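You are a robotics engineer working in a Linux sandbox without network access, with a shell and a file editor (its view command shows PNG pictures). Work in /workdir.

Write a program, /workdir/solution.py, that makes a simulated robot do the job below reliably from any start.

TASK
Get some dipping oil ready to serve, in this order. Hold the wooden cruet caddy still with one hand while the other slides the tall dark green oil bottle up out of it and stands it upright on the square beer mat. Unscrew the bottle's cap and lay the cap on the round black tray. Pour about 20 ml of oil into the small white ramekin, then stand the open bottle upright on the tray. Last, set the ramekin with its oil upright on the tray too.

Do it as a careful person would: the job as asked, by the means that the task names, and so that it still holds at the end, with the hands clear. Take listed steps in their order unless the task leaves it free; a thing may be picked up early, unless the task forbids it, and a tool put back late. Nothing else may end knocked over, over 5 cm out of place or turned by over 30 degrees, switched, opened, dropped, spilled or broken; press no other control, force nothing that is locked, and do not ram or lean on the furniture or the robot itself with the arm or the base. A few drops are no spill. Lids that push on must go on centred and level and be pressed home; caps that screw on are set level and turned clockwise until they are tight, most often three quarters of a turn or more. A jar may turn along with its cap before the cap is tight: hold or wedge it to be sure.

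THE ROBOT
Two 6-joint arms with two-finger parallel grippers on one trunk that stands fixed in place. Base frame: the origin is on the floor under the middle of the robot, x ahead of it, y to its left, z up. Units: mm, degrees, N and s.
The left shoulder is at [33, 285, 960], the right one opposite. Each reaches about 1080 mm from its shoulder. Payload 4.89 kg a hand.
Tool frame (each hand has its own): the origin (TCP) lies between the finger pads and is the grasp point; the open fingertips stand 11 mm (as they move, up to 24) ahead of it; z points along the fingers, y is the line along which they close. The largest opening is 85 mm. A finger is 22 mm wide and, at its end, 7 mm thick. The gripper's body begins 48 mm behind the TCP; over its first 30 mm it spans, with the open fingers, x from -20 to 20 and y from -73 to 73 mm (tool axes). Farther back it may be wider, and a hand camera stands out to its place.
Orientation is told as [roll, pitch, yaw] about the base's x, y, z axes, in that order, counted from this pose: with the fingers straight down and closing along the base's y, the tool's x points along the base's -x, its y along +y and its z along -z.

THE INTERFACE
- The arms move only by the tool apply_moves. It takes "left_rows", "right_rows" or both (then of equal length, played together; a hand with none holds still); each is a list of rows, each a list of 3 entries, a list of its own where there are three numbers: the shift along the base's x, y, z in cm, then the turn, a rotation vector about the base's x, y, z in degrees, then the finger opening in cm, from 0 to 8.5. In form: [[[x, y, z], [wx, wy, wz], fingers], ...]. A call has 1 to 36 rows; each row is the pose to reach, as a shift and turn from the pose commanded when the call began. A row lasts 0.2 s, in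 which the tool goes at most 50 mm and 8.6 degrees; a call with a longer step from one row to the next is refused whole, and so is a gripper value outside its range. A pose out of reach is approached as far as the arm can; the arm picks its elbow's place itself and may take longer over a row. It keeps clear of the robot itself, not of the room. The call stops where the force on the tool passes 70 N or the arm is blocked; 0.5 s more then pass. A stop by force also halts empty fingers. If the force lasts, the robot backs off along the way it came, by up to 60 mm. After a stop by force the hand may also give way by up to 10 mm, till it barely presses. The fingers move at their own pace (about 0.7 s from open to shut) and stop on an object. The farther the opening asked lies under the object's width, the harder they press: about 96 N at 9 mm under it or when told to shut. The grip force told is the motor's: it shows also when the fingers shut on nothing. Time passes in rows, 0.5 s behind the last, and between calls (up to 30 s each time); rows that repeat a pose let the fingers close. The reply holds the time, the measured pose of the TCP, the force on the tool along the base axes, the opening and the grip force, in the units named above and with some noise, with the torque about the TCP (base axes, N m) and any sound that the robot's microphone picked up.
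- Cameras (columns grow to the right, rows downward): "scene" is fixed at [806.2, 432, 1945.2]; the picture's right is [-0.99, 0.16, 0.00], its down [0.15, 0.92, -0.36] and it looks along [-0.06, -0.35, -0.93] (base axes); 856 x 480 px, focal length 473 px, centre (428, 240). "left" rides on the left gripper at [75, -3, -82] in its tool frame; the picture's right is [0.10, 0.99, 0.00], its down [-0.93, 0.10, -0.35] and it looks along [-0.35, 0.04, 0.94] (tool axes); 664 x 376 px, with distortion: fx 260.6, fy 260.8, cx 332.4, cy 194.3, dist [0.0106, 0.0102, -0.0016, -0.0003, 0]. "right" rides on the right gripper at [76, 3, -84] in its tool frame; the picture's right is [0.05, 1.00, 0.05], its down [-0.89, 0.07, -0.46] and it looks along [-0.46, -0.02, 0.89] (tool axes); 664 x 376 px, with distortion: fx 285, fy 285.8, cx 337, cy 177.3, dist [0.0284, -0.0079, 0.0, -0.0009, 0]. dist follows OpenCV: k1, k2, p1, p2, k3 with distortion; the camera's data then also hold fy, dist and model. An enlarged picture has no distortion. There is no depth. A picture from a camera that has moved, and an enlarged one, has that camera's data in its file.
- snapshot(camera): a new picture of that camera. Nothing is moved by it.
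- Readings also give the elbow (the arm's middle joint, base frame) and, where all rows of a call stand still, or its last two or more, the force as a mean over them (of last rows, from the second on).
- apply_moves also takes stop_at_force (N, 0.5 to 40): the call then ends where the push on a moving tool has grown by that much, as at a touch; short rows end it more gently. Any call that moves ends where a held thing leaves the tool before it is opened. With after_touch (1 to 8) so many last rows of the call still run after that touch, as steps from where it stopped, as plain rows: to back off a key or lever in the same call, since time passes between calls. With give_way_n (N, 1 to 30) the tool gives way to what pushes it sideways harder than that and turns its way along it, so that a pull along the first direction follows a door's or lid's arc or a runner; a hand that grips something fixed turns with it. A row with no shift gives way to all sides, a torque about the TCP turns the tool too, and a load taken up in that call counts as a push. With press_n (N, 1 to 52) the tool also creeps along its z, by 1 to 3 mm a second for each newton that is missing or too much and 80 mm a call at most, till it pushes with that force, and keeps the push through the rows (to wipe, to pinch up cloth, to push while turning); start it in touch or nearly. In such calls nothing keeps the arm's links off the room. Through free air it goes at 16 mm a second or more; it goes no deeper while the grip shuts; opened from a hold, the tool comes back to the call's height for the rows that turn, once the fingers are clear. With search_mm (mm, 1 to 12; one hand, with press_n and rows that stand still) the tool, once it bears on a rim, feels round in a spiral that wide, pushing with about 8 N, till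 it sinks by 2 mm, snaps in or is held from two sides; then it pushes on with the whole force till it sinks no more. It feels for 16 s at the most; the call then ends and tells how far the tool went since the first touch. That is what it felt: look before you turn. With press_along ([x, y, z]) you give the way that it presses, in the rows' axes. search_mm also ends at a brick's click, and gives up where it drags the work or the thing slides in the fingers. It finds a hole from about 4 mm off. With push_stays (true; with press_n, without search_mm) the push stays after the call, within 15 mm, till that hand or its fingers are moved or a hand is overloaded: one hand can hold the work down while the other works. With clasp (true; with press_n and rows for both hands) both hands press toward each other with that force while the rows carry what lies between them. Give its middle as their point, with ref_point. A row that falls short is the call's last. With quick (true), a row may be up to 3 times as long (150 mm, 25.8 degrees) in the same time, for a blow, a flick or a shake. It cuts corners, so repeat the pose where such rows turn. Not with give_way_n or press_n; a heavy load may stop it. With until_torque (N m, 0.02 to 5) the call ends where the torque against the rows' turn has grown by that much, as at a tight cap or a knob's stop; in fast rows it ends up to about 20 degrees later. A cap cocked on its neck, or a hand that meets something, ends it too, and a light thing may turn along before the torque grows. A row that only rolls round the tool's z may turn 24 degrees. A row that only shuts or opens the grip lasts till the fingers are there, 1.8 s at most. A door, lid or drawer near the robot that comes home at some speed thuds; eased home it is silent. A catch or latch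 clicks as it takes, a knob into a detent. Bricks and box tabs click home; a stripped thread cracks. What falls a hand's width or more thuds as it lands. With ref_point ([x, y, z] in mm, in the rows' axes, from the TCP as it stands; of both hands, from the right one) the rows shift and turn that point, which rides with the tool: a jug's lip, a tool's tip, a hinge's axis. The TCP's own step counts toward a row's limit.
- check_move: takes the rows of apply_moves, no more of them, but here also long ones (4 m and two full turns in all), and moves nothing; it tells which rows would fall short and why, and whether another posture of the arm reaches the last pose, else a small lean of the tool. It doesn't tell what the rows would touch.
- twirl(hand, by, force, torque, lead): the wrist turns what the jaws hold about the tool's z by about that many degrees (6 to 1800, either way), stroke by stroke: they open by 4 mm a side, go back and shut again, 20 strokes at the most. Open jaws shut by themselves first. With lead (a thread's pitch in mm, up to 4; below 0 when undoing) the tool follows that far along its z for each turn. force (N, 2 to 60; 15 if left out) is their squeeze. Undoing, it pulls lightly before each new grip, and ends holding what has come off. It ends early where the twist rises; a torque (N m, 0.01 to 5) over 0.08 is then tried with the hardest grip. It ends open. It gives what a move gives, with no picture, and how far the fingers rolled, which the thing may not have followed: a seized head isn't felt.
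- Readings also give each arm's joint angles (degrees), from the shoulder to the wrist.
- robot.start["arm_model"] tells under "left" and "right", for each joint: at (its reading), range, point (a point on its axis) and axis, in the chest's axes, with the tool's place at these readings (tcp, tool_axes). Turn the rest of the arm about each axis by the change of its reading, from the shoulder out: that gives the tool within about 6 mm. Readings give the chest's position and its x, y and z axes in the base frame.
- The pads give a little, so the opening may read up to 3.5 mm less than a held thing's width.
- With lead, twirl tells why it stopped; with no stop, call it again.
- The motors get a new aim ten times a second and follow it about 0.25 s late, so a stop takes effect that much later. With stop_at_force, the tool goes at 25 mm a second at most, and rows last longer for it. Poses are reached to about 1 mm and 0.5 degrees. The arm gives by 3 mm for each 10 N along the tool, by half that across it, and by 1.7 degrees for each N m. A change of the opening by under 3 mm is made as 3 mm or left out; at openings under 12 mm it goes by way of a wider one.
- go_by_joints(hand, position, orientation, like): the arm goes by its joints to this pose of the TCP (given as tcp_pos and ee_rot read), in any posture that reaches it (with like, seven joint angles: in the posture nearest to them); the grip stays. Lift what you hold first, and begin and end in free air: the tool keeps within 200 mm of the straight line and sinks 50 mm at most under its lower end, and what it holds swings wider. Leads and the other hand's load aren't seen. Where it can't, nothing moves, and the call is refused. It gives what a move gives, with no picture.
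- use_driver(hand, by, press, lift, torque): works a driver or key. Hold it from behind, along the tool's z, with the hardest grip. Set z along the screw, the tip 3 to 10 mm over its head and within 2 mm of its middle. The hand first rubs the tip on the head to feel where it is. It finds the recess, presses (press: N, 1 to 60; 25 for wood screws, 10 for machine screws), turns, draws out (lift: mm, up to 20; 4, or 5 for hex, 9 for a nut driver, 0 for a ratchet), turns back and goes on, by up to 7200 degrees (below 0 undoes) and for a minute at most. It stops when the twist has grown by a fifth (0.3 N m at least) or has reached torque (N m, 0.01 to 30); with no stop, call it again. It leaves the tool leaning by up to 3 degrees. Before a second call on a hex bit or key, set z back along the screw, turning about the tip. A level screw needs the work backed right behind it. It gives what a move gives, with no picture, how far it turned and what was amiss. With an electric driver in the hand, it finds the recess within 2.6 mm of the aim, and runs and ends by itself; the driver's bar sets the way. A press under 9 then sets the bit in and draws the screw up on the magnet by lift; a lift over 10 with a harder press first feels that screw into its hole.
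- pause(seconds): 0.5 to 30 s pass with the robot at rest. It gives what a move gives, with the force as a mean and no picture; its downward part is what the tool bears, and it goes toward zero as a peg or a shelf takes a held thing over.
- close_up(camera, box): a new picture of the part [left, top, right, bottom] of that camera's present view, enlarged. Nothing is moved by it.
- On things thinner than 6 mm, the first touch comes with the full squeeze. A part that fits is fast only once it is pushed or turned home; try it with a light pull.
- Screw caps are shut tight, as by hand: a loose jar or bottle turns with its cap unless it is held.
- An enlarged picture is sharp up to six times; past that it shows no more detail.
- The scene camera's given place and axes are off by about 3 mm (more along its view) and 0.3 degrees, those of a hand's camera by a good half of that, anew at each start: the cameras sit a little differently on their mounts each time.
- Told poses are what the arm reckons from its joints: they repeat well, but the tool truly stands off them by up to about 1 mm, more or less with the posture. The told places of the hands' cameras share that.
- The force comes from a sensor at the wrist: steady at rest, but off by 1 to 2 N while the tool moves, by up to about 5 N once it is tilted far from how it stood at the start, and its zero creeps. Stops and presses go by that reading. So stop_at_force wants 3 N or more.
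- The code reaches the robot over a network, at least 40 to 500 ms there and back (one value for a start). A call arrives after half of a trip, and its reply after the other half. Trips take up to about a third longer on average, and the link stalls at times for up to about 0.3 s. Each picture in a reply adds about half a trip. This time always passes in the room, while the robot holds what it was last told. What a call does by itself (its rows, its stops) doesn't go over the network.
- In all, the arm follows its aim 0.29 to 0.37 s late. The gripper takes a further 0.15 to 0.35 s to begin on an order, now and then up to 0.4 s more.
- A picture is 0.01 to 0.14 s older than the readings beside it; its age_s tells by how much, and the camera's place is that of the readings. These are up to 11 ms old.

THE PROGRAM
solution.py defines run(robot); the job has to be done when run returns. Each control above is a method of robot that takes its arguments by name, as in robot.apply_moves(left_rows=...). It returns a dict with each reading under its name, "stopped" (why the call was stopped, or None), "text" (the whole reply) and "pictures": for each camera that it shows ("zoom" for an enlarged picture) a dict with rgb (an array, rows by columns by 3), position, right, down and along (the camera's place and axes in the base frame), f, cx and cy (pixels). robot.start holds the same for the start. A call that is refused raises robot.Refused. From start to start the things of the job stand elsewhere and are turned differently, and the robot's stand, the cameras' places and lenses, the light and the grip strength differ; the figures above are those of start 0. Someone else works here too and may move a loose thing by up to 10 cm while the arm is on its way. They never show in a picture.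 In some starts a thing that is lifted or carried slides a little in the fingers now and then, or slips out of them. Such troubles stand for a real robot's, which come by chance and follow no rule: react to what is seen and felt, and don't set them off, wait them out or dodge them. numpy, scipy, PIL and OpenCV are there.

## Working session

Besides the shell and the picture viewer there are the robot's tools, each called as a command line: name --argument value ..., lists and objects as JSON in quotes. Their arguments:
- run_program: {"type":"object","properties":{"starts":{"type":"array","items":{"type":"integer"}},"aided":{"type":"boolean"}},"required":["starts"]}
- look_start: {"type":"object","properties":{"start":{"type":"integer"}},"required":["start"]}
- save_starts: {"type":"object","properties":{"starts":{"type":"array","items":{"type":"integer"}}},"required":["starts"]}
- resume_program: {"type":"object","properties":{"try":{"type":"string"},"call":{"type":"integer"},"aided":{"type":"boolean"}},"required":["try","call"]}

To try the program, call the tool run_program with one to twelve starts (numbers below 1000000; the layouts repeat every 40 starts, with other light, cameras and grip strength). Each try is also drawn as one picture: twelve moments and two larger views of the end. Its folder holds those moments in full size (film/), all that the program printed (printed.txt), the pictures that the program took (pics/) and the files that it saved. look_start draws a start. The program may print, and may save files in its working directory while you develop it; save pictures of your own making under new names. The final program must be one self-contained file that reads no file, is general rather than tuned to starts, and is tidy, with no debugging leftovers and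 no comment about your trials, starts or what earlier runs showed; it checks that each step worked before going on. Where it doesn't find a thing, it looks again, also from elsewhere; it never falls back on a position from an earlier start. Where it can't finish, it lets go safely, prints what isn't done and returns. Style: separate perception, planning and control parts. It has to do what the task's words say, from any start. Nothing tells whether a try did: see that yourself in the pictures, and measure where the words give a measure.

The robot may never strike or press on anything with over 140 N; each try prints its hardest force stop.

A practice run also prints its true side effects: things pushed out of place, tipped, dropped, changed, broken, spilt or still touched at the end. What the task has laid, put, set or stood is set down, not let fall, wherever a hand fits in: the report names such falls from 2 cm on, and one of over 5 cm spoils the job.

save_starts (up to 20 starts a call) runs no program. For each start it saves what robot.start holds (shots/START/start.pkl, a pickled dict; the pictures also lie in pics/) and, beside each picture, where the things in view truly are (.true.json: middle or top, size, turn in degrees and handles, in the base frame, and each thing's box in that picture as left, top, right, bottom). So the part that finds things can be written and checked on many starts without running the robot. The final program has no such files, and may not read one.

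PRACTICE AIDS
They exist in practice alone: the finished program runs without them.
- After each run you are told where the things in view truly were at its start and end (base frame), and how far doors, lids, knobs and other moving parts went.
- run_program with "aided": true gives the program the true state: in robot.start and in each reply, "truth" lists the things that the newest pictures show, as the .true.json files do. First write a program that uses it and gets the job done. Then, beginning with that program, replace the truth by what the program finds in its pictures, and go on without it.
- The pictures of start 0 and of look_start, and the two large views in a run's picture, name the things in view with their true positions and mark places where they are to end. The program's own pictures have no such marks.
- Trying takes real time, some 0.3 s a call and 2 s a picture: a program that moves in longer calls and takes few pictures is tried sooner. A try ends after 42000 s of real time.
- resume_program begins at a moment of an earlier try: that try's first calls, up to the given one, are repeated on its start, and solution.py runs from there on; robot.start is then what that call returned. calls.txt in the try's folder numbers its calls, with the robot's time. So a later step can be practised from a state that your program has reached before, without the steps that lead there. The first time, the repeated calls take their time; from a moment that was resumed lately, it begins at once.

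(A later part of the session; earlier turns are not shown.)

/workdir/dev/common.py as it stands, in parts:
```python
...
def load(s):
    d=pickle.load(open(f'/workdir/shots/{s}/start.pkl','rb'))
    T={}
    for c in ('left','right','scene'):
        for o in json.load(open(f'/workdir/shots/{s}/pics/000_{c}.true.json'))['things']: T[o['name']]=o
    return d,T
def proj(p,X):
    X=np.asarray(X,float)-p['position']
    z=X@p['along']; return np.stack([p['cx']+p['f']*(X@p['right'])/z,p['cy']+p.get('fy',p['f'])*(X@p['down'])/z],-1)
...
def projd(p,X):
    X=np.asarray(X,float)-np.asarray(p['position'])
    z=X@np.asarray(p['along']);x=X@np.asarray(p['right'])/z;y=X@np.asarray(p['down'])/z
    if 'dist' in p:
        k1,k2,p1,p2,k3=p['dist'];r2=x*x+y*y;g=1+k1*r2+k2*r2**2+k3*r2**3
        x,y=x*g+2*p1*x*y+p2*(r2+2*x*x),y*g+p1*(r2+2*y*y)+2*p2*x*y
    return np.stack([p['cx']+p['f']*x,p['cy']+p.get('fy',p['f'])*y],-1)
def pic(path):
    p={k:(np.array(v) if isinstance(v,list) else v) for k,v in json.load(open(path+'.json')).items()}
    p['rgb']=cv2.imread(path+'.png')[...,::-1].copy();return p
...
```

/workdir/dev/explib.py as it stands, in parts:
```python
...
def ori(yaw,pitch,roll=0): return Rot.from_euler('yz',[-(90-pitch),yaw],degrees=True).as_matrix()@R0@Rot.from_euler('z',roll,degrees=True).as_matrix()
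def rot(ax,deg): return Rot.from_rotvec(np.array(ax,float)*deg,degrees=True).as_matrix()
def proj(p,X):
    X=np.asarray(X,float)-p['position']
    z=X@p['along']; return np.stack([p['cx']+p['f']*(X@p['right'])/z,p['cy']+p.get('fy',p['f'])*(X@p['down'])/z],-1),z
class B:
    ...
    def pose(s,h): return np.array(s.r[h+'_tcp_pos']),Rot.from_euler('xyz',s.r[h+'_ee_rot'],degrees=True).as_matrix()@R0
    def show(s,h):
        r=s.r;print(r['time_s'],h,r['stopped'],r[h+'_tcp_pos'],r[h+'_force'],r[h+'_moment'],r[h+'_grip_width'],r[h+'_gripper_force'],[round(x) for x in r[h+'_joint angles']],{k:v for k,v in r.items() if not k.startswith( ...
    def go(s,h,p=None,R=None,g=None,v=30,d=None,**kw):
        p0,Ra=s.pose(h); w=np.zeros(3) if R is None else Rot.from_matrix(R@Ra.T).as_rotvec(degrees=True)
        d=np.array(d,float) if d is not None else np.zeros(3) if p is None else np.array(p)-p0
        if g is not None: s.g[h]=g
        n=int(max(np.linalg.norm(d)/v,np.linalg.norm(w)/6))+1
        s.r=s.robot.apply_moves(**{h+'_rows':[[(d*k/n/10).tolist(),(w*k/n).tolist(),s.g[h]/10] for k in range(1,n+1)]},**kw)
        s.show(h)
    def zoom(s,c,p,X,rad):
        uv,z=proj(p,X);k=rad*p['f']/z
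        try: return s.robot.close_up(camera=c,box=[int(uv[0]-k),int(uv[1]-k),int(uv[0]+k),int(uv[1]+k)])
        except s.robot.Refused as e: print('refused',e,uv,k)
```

View /tmp/a.png

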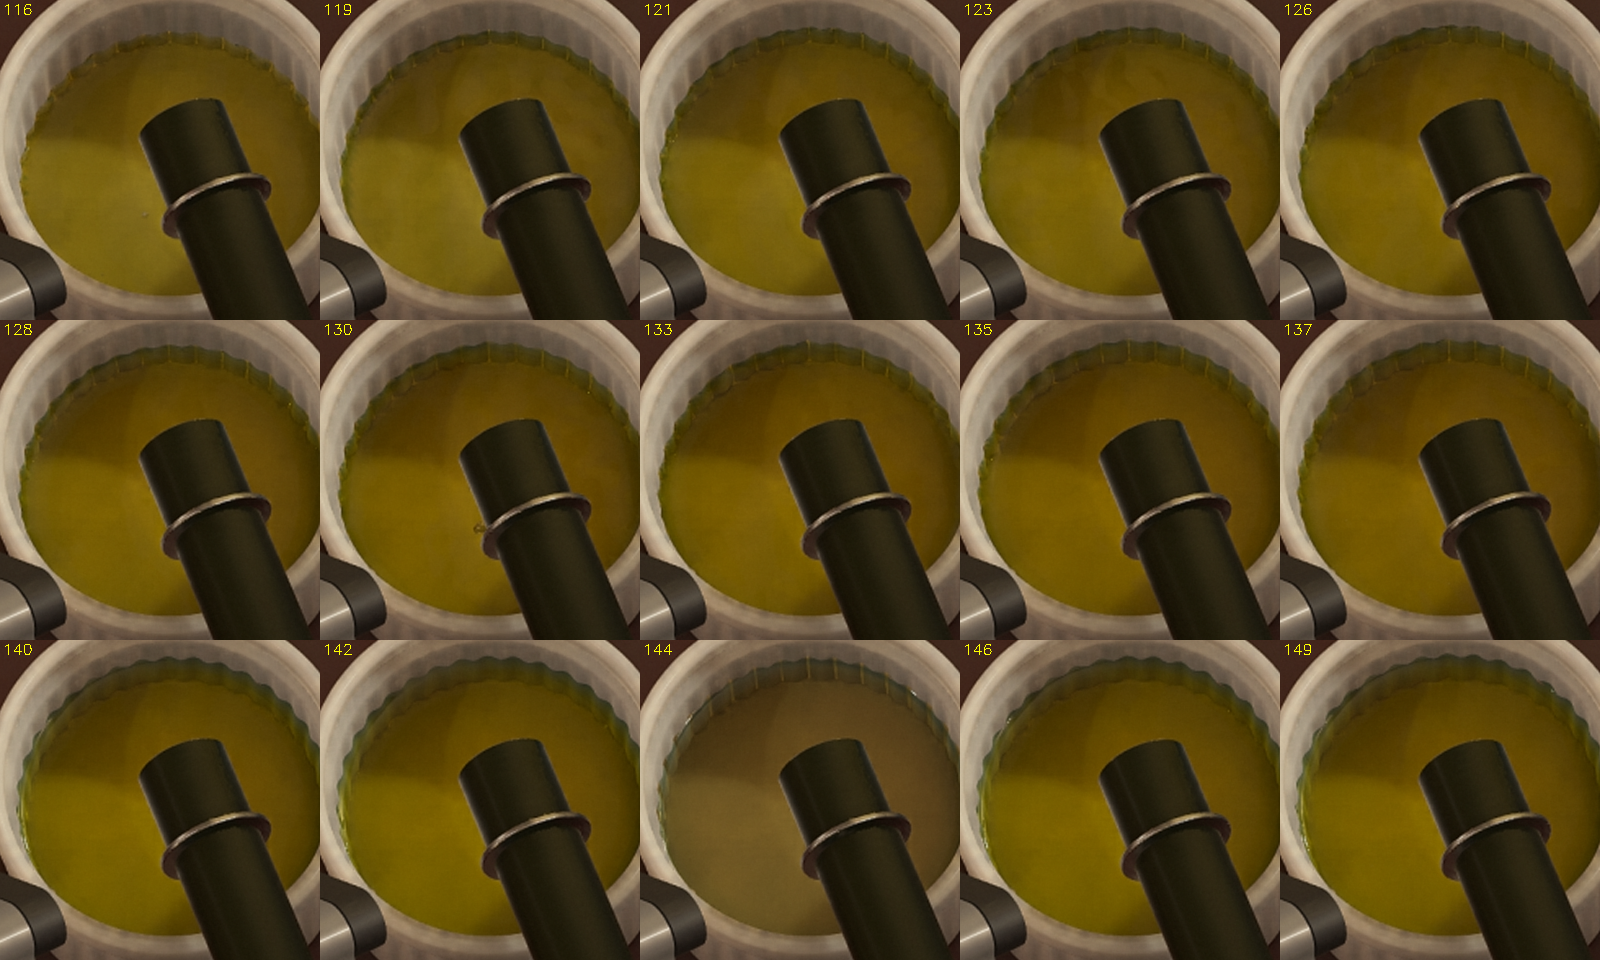

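```bash
cd /workdir/runs/008_start7/pics; python3 - <<'E'
import cv2,glob,numpy as np,sys
sys.path.insert(0,'/workdir/dev')
from common import *
fs=sorted(glob.glob('*zoom.png'))
ims=[]
for f in fs[:4]:
    im=cv2.imread(f)[40:440,238:638].copy();cv2.putText(im,f[:3],(2,14),0,.5,(0,255,255));ims.append(im)
cv2.imwrite('/tmp/a.png',np.hstack(ims))
for f in fs:
    p=pic(f[:-4]);im=p['rgb'].astype(float)
    y=(im[...,2]/(im[...,1]+1))[60:200,400:480]
    print(f[:3],round(60+np.mean(np.argmax(cv2.blur(y,(3,1))<0.62,0)),1),end='; ')
d=np.array([689,-300,750])-p['position'];r=np.linalg.norm(d)
print(projd(p,[689,-300,750])-projd(p,[689,-300,751]))
E
```

```text
107 128.7; 109 121.2; 112 118.1; 114 117.1; 116 114.1; 119 113.3; 121 109.8; 123 109.7; 126 107.9; 128 107.5; 130 105.1; 133 104.6; 135 102.7; 137 102.4; 140 100.7; 142 100.2; 144 104.0; 146 100.1; 149 98.1; [0.18483937 1.51482949]
```

View /tmp/a.png

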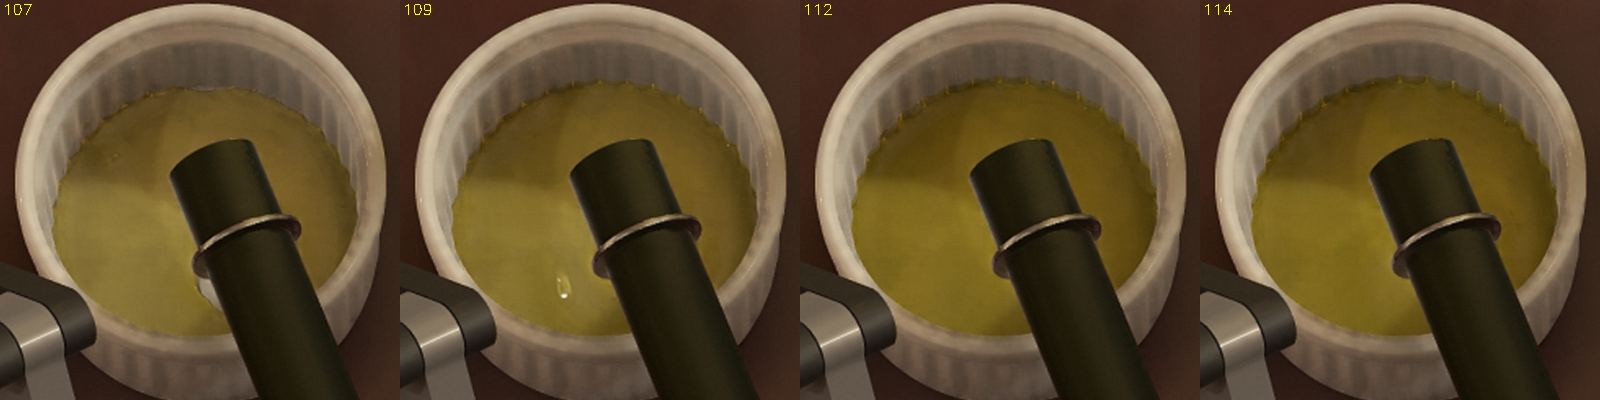

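```bash
cd /workdir; cat dev/explib.py - > solution.py <<'E'
m=np.array([-173.0,1.6,-80.0]);ax=np.array([-0.90258528,0.00525955,-0.43047897])
def run(robot):
    b=B(robot);b.g={'left':85,'right':0};C=np.array([689,-264,764.])
    b.go('left',[780,-230,1000],ori(-45,90),85)
    b.go('left',[790,-245,900],ori(-110,80),85)
    ps=robot.snapshot(camera='scene')['pictures']['scene']
    pl=robot.snapshot(camera='left')['pictures']['left']
    def tilt(d):
        p,R=b.pose('right')
        b.r=robot.apply_moves(right_rows=[[[0,0,0],[d,0,0],0]],ref_point=(R@m).tolist())
    def look():
        p,R=b.pose('right');print(b.r['time_s'],'tilt',round(np.degrees(np.arccos((R@ax)[2])),2),(p+R@m).round(1))
        b.zoom('left',pl,C,55)
    look()
    for d in (2,.5,.5,.5,.5):
        tilt(d);b.r=robot.pause(seconds=1);look()
    for i in range(3):
        b.r=robot.pause(seconds=0.5+i);look()
    tilt(-6);look();b.r=robot.pause(seconds=3);look()
    R1=rot([1,0,0],40)@ori(0,25)
    b.go('right',d=[0,60,100]);b.go('left',[750,100,1250],ori(0,90))
    b.go('right',np.array([689,-254,1080])-R1@m,R1,v=20)
    R=ori(24,25);b.go('right',np.array([695,-52,1066.])-R@m,R,v=20);b.go('right',d=[0,0,-20],v=2,stop_at_force=4)
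    b.go('right',g=85);b.go('right',d=-100*R[:,2]);b.go('right',[600,-230,900],ori(0,65))
    b.zoom('scene',ps,C,55)
    pl=robot.snapshot(camera='right')['pictures']['right'];b.zoom('right',pl,C,55)
    R=ori(0,50);p=np.array([689,-264-42,787-8.])-14*R[:,2]
    b.go('right',p+50*Z,R,25);b.go('right',p,R,v=10);b.go('right',g=0);b.go('right',d=[0,0,150],v=10)
    b.r=robot.pause(seconds=1);b.show('right')
    print([o for o in robot.snapshot(camera='right')['truth'] if o['name']=='ramekin'])
    b.go('right',R=rot([1,0,0],-70)@ori(0,30));b.go('right',R=rot([1,0,0],-120)@ori(0,30));robot.pause(seconds=10);robot.snapshot(camera='right')
E
```

```text
(no output)
```

resume_program --try "007_start7" --call 71 --aided true

```text
start 7: the program ran to its end; ended at 232 s after 51 calls; force stops 0; side effects: oil ramekin tipped; spilled 36 ml or g; oil ramekin is still touched; something was spilt; picture: runs/009_start7/film.png
truly, at the start (base frame, mm): cruet caddy middle [951.0, 21.0, 934.0], turned 7.0 degrees; tall oil bottle middle [921.0, 23.0, 906.0], turned -89.0 degrees; beer mat middle [696.0, -52.0, 742.0], turned 160.0 degrees; round tray middle [775.0, 330.0, 753.0], turned -169.0 degrees; ramekin middle [689.0, -264.0, 764.0], turned -139.0 degrees
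truly, at the end (base frame, mm): cruet caddy middle [954.0, 20.0, 934.0], turned 10.0 degrees; tall oil bottle middle [697.0, -51.0, 899.0], turned -88.0 degrees; beer mat middle [696.0, -52.0, 742.0], turned 160.0 degrees; round tray middle [775.0, 330.0, 753.0], turned -169.0 degrees; ramekin middle [701.0, -345.0, 915.0], turned 179.0 degrees
truly, parts that move: menu right panel turns from 172 (shut) to 0 (open) degrees: 43 at the start, 43 to 43 on the way, 43 at the end
 tilt 91.53 [ 687.8 -254.5  834.8]
163.5 tilt 91.98 [ 688.  -254.4  835.3]
165.5 tilt 91.98 [ 688.  -254.4  835.3]
168.5 tilt 91.98 [ 688.  -254.4  835.3]
172.5 tilt 91.98 [ 688.  -254.4  835.3]
174.4 tilt 85.89 [ 687.7 -254.9  834.5]
178.9 tilt 85.98 [ 687.6 -254.8  834.4]
181.3 right None [688.0, -4.1, 921.1] [1.3, -1.0, -5.8] [0.03, -0.13, 0.21] 52.8 77.6 [23, 57, 0, 102, 248, 88, 86] {}
184.7 left None [751.1, 35.5, 1196.3] [-0.1, -0.1, 0.1] [0.02, -0.03, 0.01] 85.2 0.0 [19, 53, 0, 4, 60, 89, 8] {'left hand out of reach, approached as far as the arm can': 'row 11 (row 11: joint 3 at its end (1 is at the shoulder); short by 28.0 mm and 4.0 degrees)'}
187.4 right None [687.5, -132.8, 933.2] [0.9, 0.0, -5.4] [-0.03, -0.04, 0.04] 52.8 77.2 [12, 40, 0, 119, 230, 85, 41] {}
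190.0 right None [695.7, -53.3, 875.0] [1.1, -0.1, -5.5] [0.02, -0.01, 0.08] 52.8 77.6 [18, 47, 0, 111, 223, 84, -3] {}
192.6 right stopped in row 8 (right hand): the force on the tool changed by as much as was asked; the commanded pose now lies on the row's line, as far along as the tool got [695.3, -53.2, 865.5] [1.3, -0.2, -3.2] [-0.02, 0.0, 0.1] 52.8 77.6 [18, 48, 0, 111, 224, 84, -3] {}
194.4 right None [696.2, -53.8, 865.4] [1.1, -0.2, 0.0] [0.01, 0.02, 0.1] 85.2 0.1 [18, 48, 0, 111, 224, 84, -3] {}
196.2 right None [612.5, -90.5, 907.6] [1.0, 0.3, -0.2] [0.0, -0.01, 0.02] 85.2 0.0 [16, 38, 0, 127, 230, 83, -3] {}
198.9 right None [600.3, -230.6, 900.1] [0.0, 0.1, 0.1] [-0.03, 0.0, 0.0] 85.2 0.2 [7, 15, 0, 124, 163, 93, 6] {}
202.7 right None [680.7, -305.9, 839.8] [0.1, 0.2, 0.9] [-0.03, 0.09, 0.0] 25.2 0.0 [-2, 32, 0, 124, 196, 89, -2] {}
205.0 right None [680.0, -305.2, 789.9] [0.8, 0.2, 1.0] [-0.03, 0.15, 0.01] 25.2 0.0 [-2, 40, 0, 124, 204, 88, -2] {}
206.8 right None [680.0, -305.1, 790.4] [1.5, 0.9, 3.1] [0.15, 0.23, -0.02] 8.7 80.5 [-2, 40, 0, 124, 203, 88, -1] {}
211.0 right None [679.9, -305.8, 939.7] [0.4, -0.1, -1.9] [-0.1, 0.07, 0.02] 7.5 80.8 [-3, 18, 0, 122, 181, 88, -2] {}
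212.9 right None [679.9, -305.7, 939.6] [0.3, -0.1, -2.2] [-0.09, 0.05, 0.02] 7.5 80.9 [-3, 18, 0, 122, 181, 88, -2] {}
[{'name': 'ramekin', 'centre': [691.0, -264.0, 910.0], 'size': [90.0, 88.0, 46.0], 'yaw': -140.0, 'tilt': 8, 'foot_top_z': [878.0, 942.0]}]
217.2 right None [678.9, -305.3, 939.6] [1.2, -1.3, -1.2] [0.09, 0.15, 0.12] 7.5 80.5 [12, 46, 0, 116, 239, 130, -64] {}
220.1 right None [680.2, -305.5, 939.8] [1.5, -1.9, -1.3] [0.05, 0.03, 0.16] 7.5 80.2 [11, 61, 0, 103, 273, 127, -128] {}
```

```bash
cd /workdir/runs/009_start7; grep tilt printed.txt | cut -c1-18 | head -11 | tr '\n' ';'; cd pics; python3 - <<'E'
import cv2,glob,numpy as np,sys
fs=sorted(glob.glob('*zoom.png'));print(fs)
ims=[]
for f in fs[:11]+fs[12:]:
    im=cv2.imread(f)[:376,132:532].copy();cv2.putText(im,f[:3],(2,14),0,.5,(0,255,255));ims.append(im)
cv2.imwrite('/tmp/a.png',np.vstack([np.hstack(ims[i*4:i*4+4]) for i in range(3)]))
E
```

```text
143.6 tilt 87.82 [;148.6 tilt 90.01 [;152.3 tilt 90.41 [;156.0 tilt 90.95 [;159.8 tilt 91.53 [;163.5 tilt 91.98 [;165.5 tilt 91.98 [;168.5 tilt 91.98 [;172.5 tilt 91.98 [;174.4 tilt 85.89 [;178.9 tilt 85.98 [;['099_zoom.png', '102_zoom.png', '106_zoom.png', '109_zoom.png', '112_zoom.png', '116_zoom.png', '118_zoom.png', '120_zoom.png', '123_zoom.png', '125_zoom.png', '127_zoom.png', '138_zoom.png', '140_zoom.png']
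```

View /tmp/a.png

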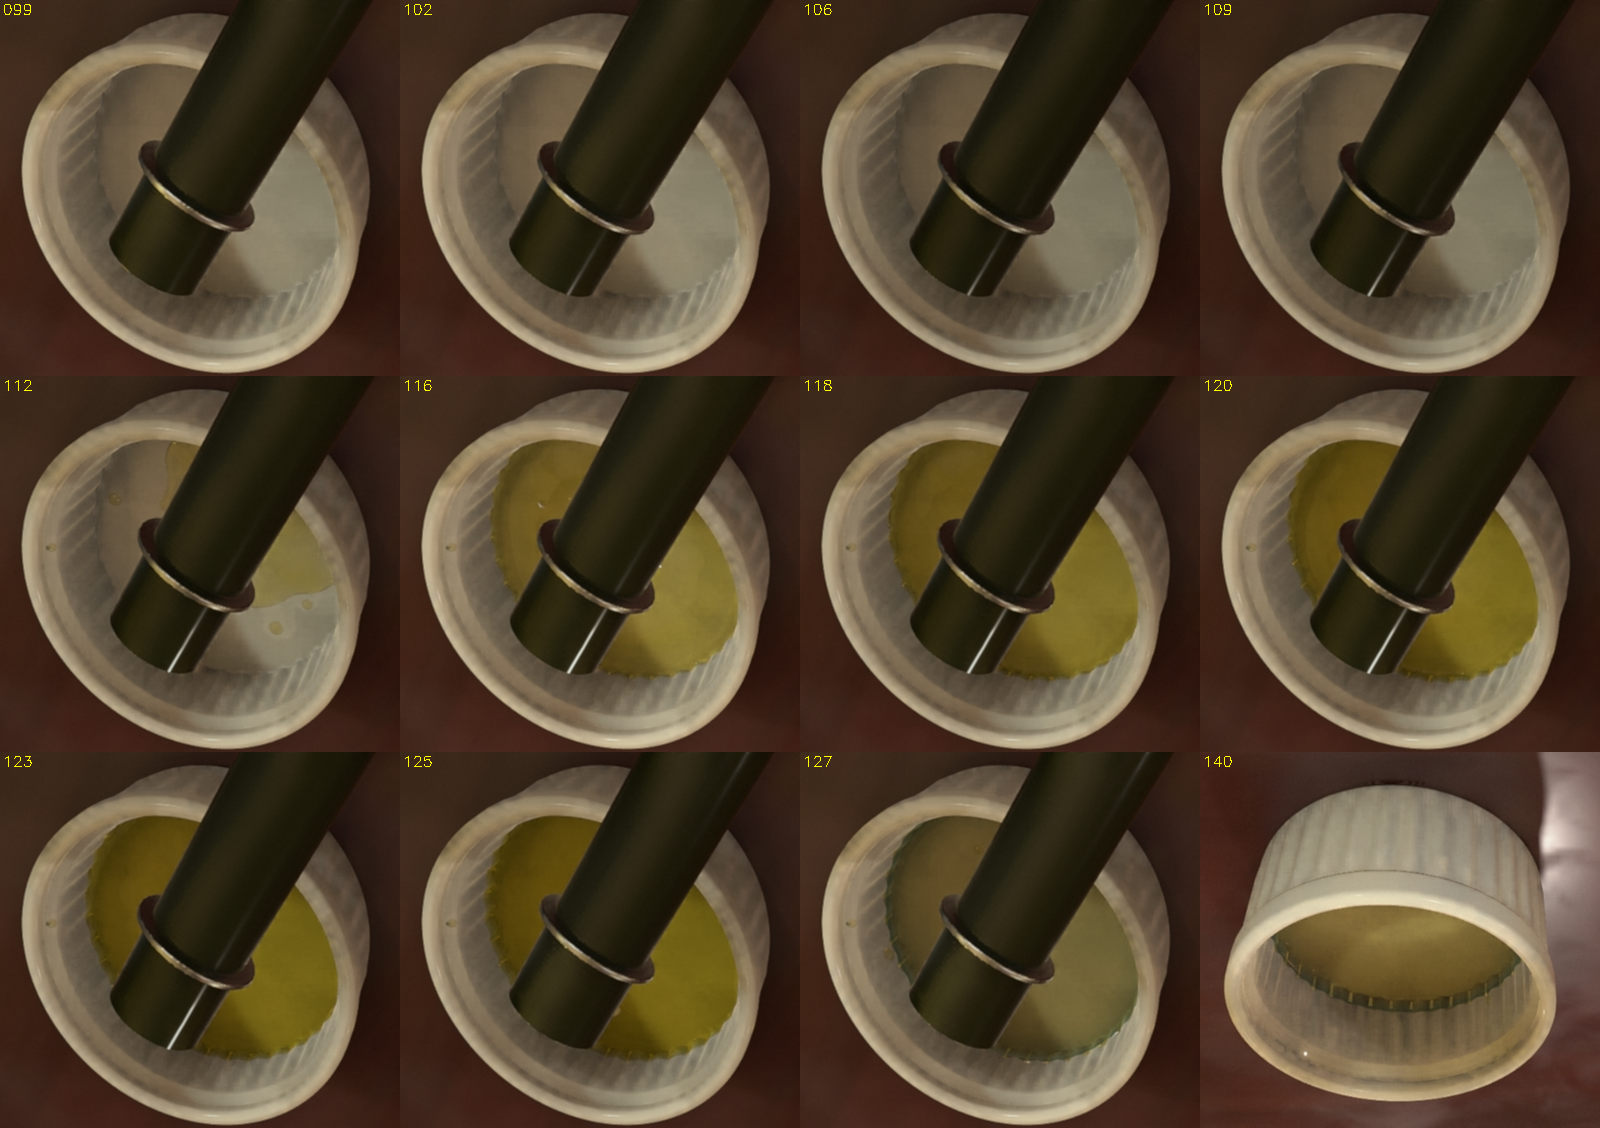

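```bash
cd /workdir
cat dev/explib.py - > solution.py <<'E'
def zoom(robot,c,p,X,rad):
    uv,z=proj(p,X);k=rad*p['f']/z;h,w=p['rgb'].shape[:2]
    box=[int(np.clip(uv[0]-k,0,w)),int(np.clip(uv[1]-k,0,h)),int(np.clip(uv[0]+k,0,w)),int(np.clip(uv[1]+k,0,h))]
    try: return robot.close_up(camera=c,box=box)['pictures']['zoom']
    except robot.Refused as e: print('refused',c,box)
def run(robot):
    b=B(robot);t=time.time();T={o['name']:np.array(o['centre']) for o in b.r['truth']};out={}
    c=T['cruet caddy'];rows={}
    for h,s in (('left',1),('right',-1)):
        p=np.array([520,0.6*c[1]+s*340,1240]);R=ori(np.degrees(np.arctan2(c[1]-p[1],c[0]-p[0])),62)
        p0,Ra=b.pose(h);w=Rot.from_matrix(R@Ra.T).as_rotvec(degrees=True)
        rows[h+'_rows']=[[((p-p0)*k/120).tolist(),(w*k/12).tolist(),8.5] for k in range(1,13)]
    r=robot.apply_moves(**rows);out['r']=r
    for cam in ('scene','left','right'):
        r=robot.snapshot(camera=cam);p=out[cam]=r['pictures'][cam];out['truth',cam]=r['truth']
        for n,rad in (('cruet caddy',215),('ramekin',80),('beer mat',90)): out[cam,n]=zoom(robot,cam,p,T[n],rad)
    pickle.dump(out,open('out.pkl','wb'));print(time.time()-t)
E
```

```text
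(no output)
```

run_program --starts '[0,4,9,11,13,15,18,24,34,36,38,39]' --aided true

```text
start 0: the program ran to its end; ended at 8 s after 13 calls; force stops 0; side effects: none; picture: runs/010_start0/film.png
truly, at the start (base frame, mm): cruet caddy middle [969.0, 30.0, 933.0], turned 118.0 degrees; tall oil bottle middle [993.0, -4.0, 905.0], turned -82.0 degrees; beer mat middle [1000.0, -141.0, 741.0], turned 72.0 degrees; round tray middle [816.0, 254.0, 752.0], turned 74.0 degrees; ramekin middle [757.0, -31.0, 764.0], turned -16.0 degrees
truly, at the end (base frame, mm): cruet caddy middle [969.0, 30.0, 933.0], turned 118.0 degrees; tall oil bottle middle [993.0, -4.0, 905.0], turned -82.0 degrees; beer mat middle [1000.0, -141.0, 741.0], turned 72.0 degrees; round tray middle [816.0, 254.0, 752.0], turned 74.0 degrees; ramekin middle [757.0, -31.0, 764.0], turned -16.0 degrees
16.953886032104492

start 4: the program ran to its end; ended at 12 s after 13 calls; force stops 0; side effects: none; picture: runs/010_start4/film.png
truly, at the start (base frame, mm): cruet caddy middle [956.0, 185.0, 933.0], turned 124.0 degrees; tall oil bottle middle [970.0, 151.0, 905.0], turned 136.0 degrees; beer mat middle [1002.0, 27.0, 741.0], turned -166.0 degrees; round tray middle [807.0, 426.0, 751.0], turned 94.0 degrees; ramekin middle [812.0, -128.0, 763.0], turned -105.0 degrees
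truly, at the end (base frame, mm): cruet caddy middle [956.0, 185.0, 933.0], turned 124.0 degrees; tall oil bottle middle [970.0, 151.0, 905.0], turned 136.0 degrees; beer mat middle [1002.0, 27.0, 741.0], turned -166.0 degrees; round tray middle [807.0, 426.0, 751.0], turned 94.0 degrees; ramekin middle [812.0, -128.0, 763.0], turned -105.0 degrees
21.620551824569702

start 9: the program ran to its end; ended at 8 s after 13 calls; force stops 0; side effects: none; picture: runs/010_start9/film.png
truly, at the start (base frame, mm): cruet caddy middle [846.0, 193.0, 940.0], turned 35.0 degrees; tall oil bottle middle [815.0, 160.0, 911.0], turned 119.0 degrees; beer mat middle [674.0, 312.0, 748.0], turned -174.0 degrees; round tray middle [961.0, -175.0, 759.0], turned 3.0 degrees; ramekin middle [1118.0, 301.0, 770.0], turned 22.0 degrees; lid middle [815.0, 160.0, 1060.0], turned 119.0 degrees; menu left panel middle [576.0, 87.0, 893.0], turned to 41.0 degrees (shut 172.0, open 0.0)
truly, at the end (base frame, mm): cruet caddy middle [846.0, 193.0, 940.0], turned 35.0 degrees; tall oil bottle middle [815.0, 160.0, 911.0], turned 119.0 degrees; beer mat middle [674.0, 312.0, 748.0], turned -174.0 degrees; round tray middle [961.0, -175.0, 759.0], turned 3.0 degrees; ramekin middle [1118.0, 301.0, 770.0], turned 22.0 degrees; menu right panel middle [680.0, -75.0, 893.0], turned to 43.0 degrees (shut 172.0, open 0.0); folding drinks menu middle [629.0, 6.0, 893.0], turned -36.0 degrees
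truly, parts that move: menu left panel turns from 172 (shut) to 0 (open) degrees: 41 at the start, 41 to 41 on the way, 41 at the end; menu right panel turns from 172 (shut) to 0 (open) degrees: 43 at the start, 43 to 43 on the way, 43 at the end
18.217545747756958

start 11: the program ran to its end; ended at 6 s after 13 calls; force stops 0; side effects: none; picture: runs/010_start11/film.png
truly, at the start (base frame, mm): cruet caddy middle [903.0, 101.0, 936.0], turned -90.0 degrees; tall oil bottle middle [893.0, 141.0, 908.0], turned 125.0 degrees; beer mat middle [993.0, -172.0, 744.0], turned -133.0 degrees; round tray middle [788.0, 476.0, 755.0], turned 177.0 degrees; ramekin middle [674.0, 149.0, 766.0], turned 167.0 degrees
truly, at the end (base frame, mm): cruet caddy middle [903.0, 101.0, 936.0], turned -90.0 degrees; tall oil bottle middle [893.0, 141.0, 908.0], turned 125.0 degrees; beer mat middle [993.0, -172.0, 744.0], turned -133.0 degrees; round tray middle [788.0, 476.0, 755.0], turned 177.0 degrees; ramekin middle [674.0, 149.0, 766.0], turned 167.0 degrees
15.306162595748901

start 13: the program ran to its end; ended at 6 s after 13 calls; force stops 0; side effects: none; picture: runs/010_start13/film.png
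truly, at the start (base frame, mm): cruet caddy middle [961.0, 42.0, 933.0], turned 105.0 degrees; tall oil bottle middle [980.0, 8.0, 905.0], turned 10.0 degrees; beer mat middle [1009.0, -362.0, 741.0], turned -4.0 degrees; round tray middle [791.0, 278.0, 753.0], turned 71.0 degrees; ramekin middle [786.0, -140.0, 763.0], turned -171.0 degrees
truly, at the end (base frame, mm): cruet caddy middle [961.0, 42.0, 933.0], turned 105.0 degrees; tall oil bottle middle [980.0, 8.0, 905.0], turned 10.0 degrees; beer mat middle [1009.0, -362.0, 741.0], turned -4.0 degrees; round tray middle [791.0, 278.0, 753.0], turned 71.0 degrees; ramekin middle [786.0, -140.0, 763.0], turned -171.0 degrees
15.631649494171143

start 15: the program ran to its end; ended at 7 s after 13 calls; force stops 0; side effects: none; picture: runs/010_start15/film.png
truly, at the start (base frame, mm): cruet caddy middle [943.0, 53.0, 942.0], turned 111.0 degrees; tall oil bottle middle [969.0, 15.0, 914.0], turned -5.0 degrees; beer mat middle [735.0, -397.0, 751.0], turned -158.0 degrees; round tray middle [817.0, 459.0, 762.0], turned -21.0 degrees; ramekin middle [759.0, -212.0, 773.0], turned -56.0 degrees
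truly, at the end (base frame, mm): cruet caddy middle [943.0, 53.0, 942.0], turned 111.0 degrees; tall oil bottle middle [969.0, 15.0, 914.0], turned -5.0 degrees; beer mat middle [735.0, -397.0, 751.0], turned -158.0 degrees; round tray middle [817.0, 459.0, 762.0], turned -21.0 degrees; ramekin middle [759.0, -212.0, 773.0], turned -56.0 degrees
16.112486124038696

start 18: the program ran to its end; ended at 7 s after 13 calls; force stops 0; side effects: none; picture: runs/010_start18/film.png
truly, at the start (base frame, mm): cruet caddy middle [1012.0, 30.0, 937.0], turned 13.0 degrees; tall oil bottle middle [979.0, 17.0, 909.0], turned 103.0 degrees; beer mat middle [1082.0, -174.0, 745.0], turned -176.0 degrees; round tray middle [796.0, 405.0, 757.0], turned -131.0 degrees; ramekin middle [818.0, -230.0, 767.0], turned 126.0 degrees
truly, at the end (base frame, mm): cruet caddy middle [1012.0, 30.0, 937.0], turned 13.0 degrees; tall oil bottle middle [979.0, 17.0, 909.0], turned 103.0 degrees; beer mat middle [1082.0, -174.0, 745.0], turned -176.0 degrees; round tray middle [796.0, 405.0, 757.0], turned -131.0 degrees; ramekin middle [818.0, -230.0, 767.0], turned 126.0 degrees
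16.079662084579468

start 24: the program ran to its end; ended at 6 s after 13 calls; force stops 0; side effects: none; picture: runs/010_start24/film.png
truly, at the start (base frame, mm): cruet caddy middle [889.0, 116.0, 939.0], turned -45.0 degrees; tall oil bottle middle [854.0, 132.0, 911.0], turned 105.0 degrees; beer mat middle [773.0, 353.0, 748.0], turned 34.0 degrees; round tray middle [1053.0, -225.0, 758.0], turned 36.0 degrees; ramekin middle [958.0, 338.0, 770.0], turned 9.0 degrees; menu left panel middle [644.0, 47.0, 902.0], turned to 41.0 degrees (shut 172.0, open 0.0); folding drinks menu middle [726.0, -15.0, 902.0], turned -17.0 degrees
truly, at the end (base frame, mm): cruet caddy middle [889.0, 116.0, 939.0], turned -45.0 degrees; tall oil bottle middle [854.0, 132.0, 911.0], turned 105.0 degrees; beer mat middle [773.0, 353.0, 748.0], turned 34.0 degrees; round tray middle [1053.0, -225.0, 758.0], turned 36.0 degrees; ramekin middle [958.0, 338.0, 770.0], turned 9.0 degrees
truly, parts that move: menu left panel turns from 172 (shut) to 0 (open) degrees: 41 at the start, 41 to 41 on the way, 41 at the end
14.475341320037842

start 34: the program ran to its end; ended at 7 s after 13 calls; force stops 0; side effects: none; picture: runs/010_start34/film.png
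truly, at the start (base frame, mm): cruet caddy middle [1009.0, -48.0, 936.0], turned 47.0 degrees; tall oil bottle middle [987.0, -76.0, 908.0], turned -125.0 degrees; beer mat middle [1108.0, -375.0, 744.0], turned -103.0 degrees; round tray middle [851.0, 332.0, 756.0], turned -101.0 degrees; ramekin middle [743.0, -236.0, 767.0], turned -47.0 degrees
truly, at the end (base frame, mm): cruet caddy middle [1009.0, -48.0, 936.0], turned 47.0 degrees; tall oil bottle middle [987.0, -76.0, 908.0], turned -125.0 degrees; beer mat middle [1108.0, -375.0, 744.0], turned -103.0 degrees; round tray middle [851.0, 332.0, 756.0], turned -101.0 degrees; ramekin middle [743.0, -236.0, 767.0], turned -47.0 degrees
16.581822872161865

start 36: the program ran to its end; ended at 5 s after 13 calls; force stops 0; side effects: none; picture: runs/010_start36/film.png
truly, at the start (base frame, mm): cruet caddy middle [901.0, 188.0, 942.0], turned -99.0 degrees; tall oil bottle middle [899.0, 226.0, 913.0], turned 33.0 degrees; beer mat middle [1053.0, 49.0, 750.0], turned -8.0 degrees; round tray middle [764.0, 597.0, 762.0], turned -98.0 degrees; ramekin middle [626.0, 74.0, 772.0], turned 60.0 degrees
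truly, at the end (base frame, mm): cruet caddy middle [901.0, 188.0, 942.0], turned -99.0 degrees; tall oil bottle middle [899.0, 226.0, 913.0], turned 33.0 degrees; beer mat middle [1053.0, 49.0, 750.0], turned -8.0 degrees; round tray middle [764.0, 597.0, 762.0], turned -98.0 degrees; ramekin middle [626.0, 74.0, 772.0], turned 60.0 degrees
14.201357126235962

start 38: the program ran to its end; ended at 9 s after 13 calls; force stops 0; side effects: none; picture: runs/010_start38/film.png
truly, at the start (base frame, mm): cruet caddy middle [992.0, -191.0, 930.0], turned 180.0 degrees; tall oil bottle middle [1029.0, -194.0, 902.0], turned 84.0 degrees; beer mat middle [760.0, -372.0, 738.0], turned 134.0 degrees; round tray middle [920.0, 279.0, 750.0], turned 0.0 degrees; ramekin middle [753.0, -167.0, 760.0], turned 145.0 degrees
truly, at the end (base frame, mm): cruet caddy middle [992.0, -191.0, 930.0], turned 180.0 degrees; tall oil bottle middle [1029.0, -194.0, 902.0], turned 84.0 degrees; beer mat middle [760.0, -372.0, 738.0], turned 134.0 degrees; round tray middle [920.0, 279.0, 750.0], turned 0.0 degrees; ramekin middle [753.0, -167.0, 760.0], turned 145.0 degrees
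18.362051963806152

start 39: the program ran to its end; ended at 9 s after 13 calls; force stops 0; side effects: none; picture: runs/010_start39/film.png
truly, at the start (base frame, mm): cruet caddy middle [955.0, 155.0, 935.0], turned 13.0 degrees; tall oil bottle middle [920.0, 138.0, 906.0], turned 93.0 degrees; beer mat middle [866.0, -212.0, 743.0], turned 147.0 degrees; round tray middle [841.0, 468.0, 754.0], turned 68.0 degrees; ramekin middle [755.0, 89.0, 765.0], turned -151.0 degrees
truly, at the end (base frame, mm): cruet caddy middle [955.0, 155.0, 935.0], turned 13.0 degrees; tall oil bottle middle [920.0, 138.0, 906.0], turned 93.0 degrees; beer mat middle [866.0, -212.0, 743.0], turned 147.0 degrees; round tray middle [841.0, 468.0, 754.0], turned 68.0 degrees; ramekin middle [755.0, 89.0, 765.0], turned -151.0 degrees
18.159236907958984
```

```bash
df -h /workdir | tail -1
```

```text
/dev/vda        252G  1.9G   80G   3% /
```

```bash
cd /workdir; python3 - <<'E'
import pickle,cv2,numpy as np
rows=[]
for s in (0,9,13,36):
    o=pickle.load(open(f'runs/010_start{s}/out.pkl','rb'))
    def c(p):
        im=p['rgb'];h,w,_=im.shape;return cv2.resize(im[:,w//2-h//2:w//2+h//2],(260,260),interpolation=cv2.INTER_AREA)
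    rows.append(np.hstack([cv2.resize(o[k]['rgb'],(459,260),interpolation=cv2.INTER_AREA) for k in('left','right')]+[c(o[k,'cruet caddy']) for k in('scene','left','right')]))
cv2.imwrite('/tmp/a.png',np.vstack(rows)[...,::-1])
E
```

```text
(no output)
```

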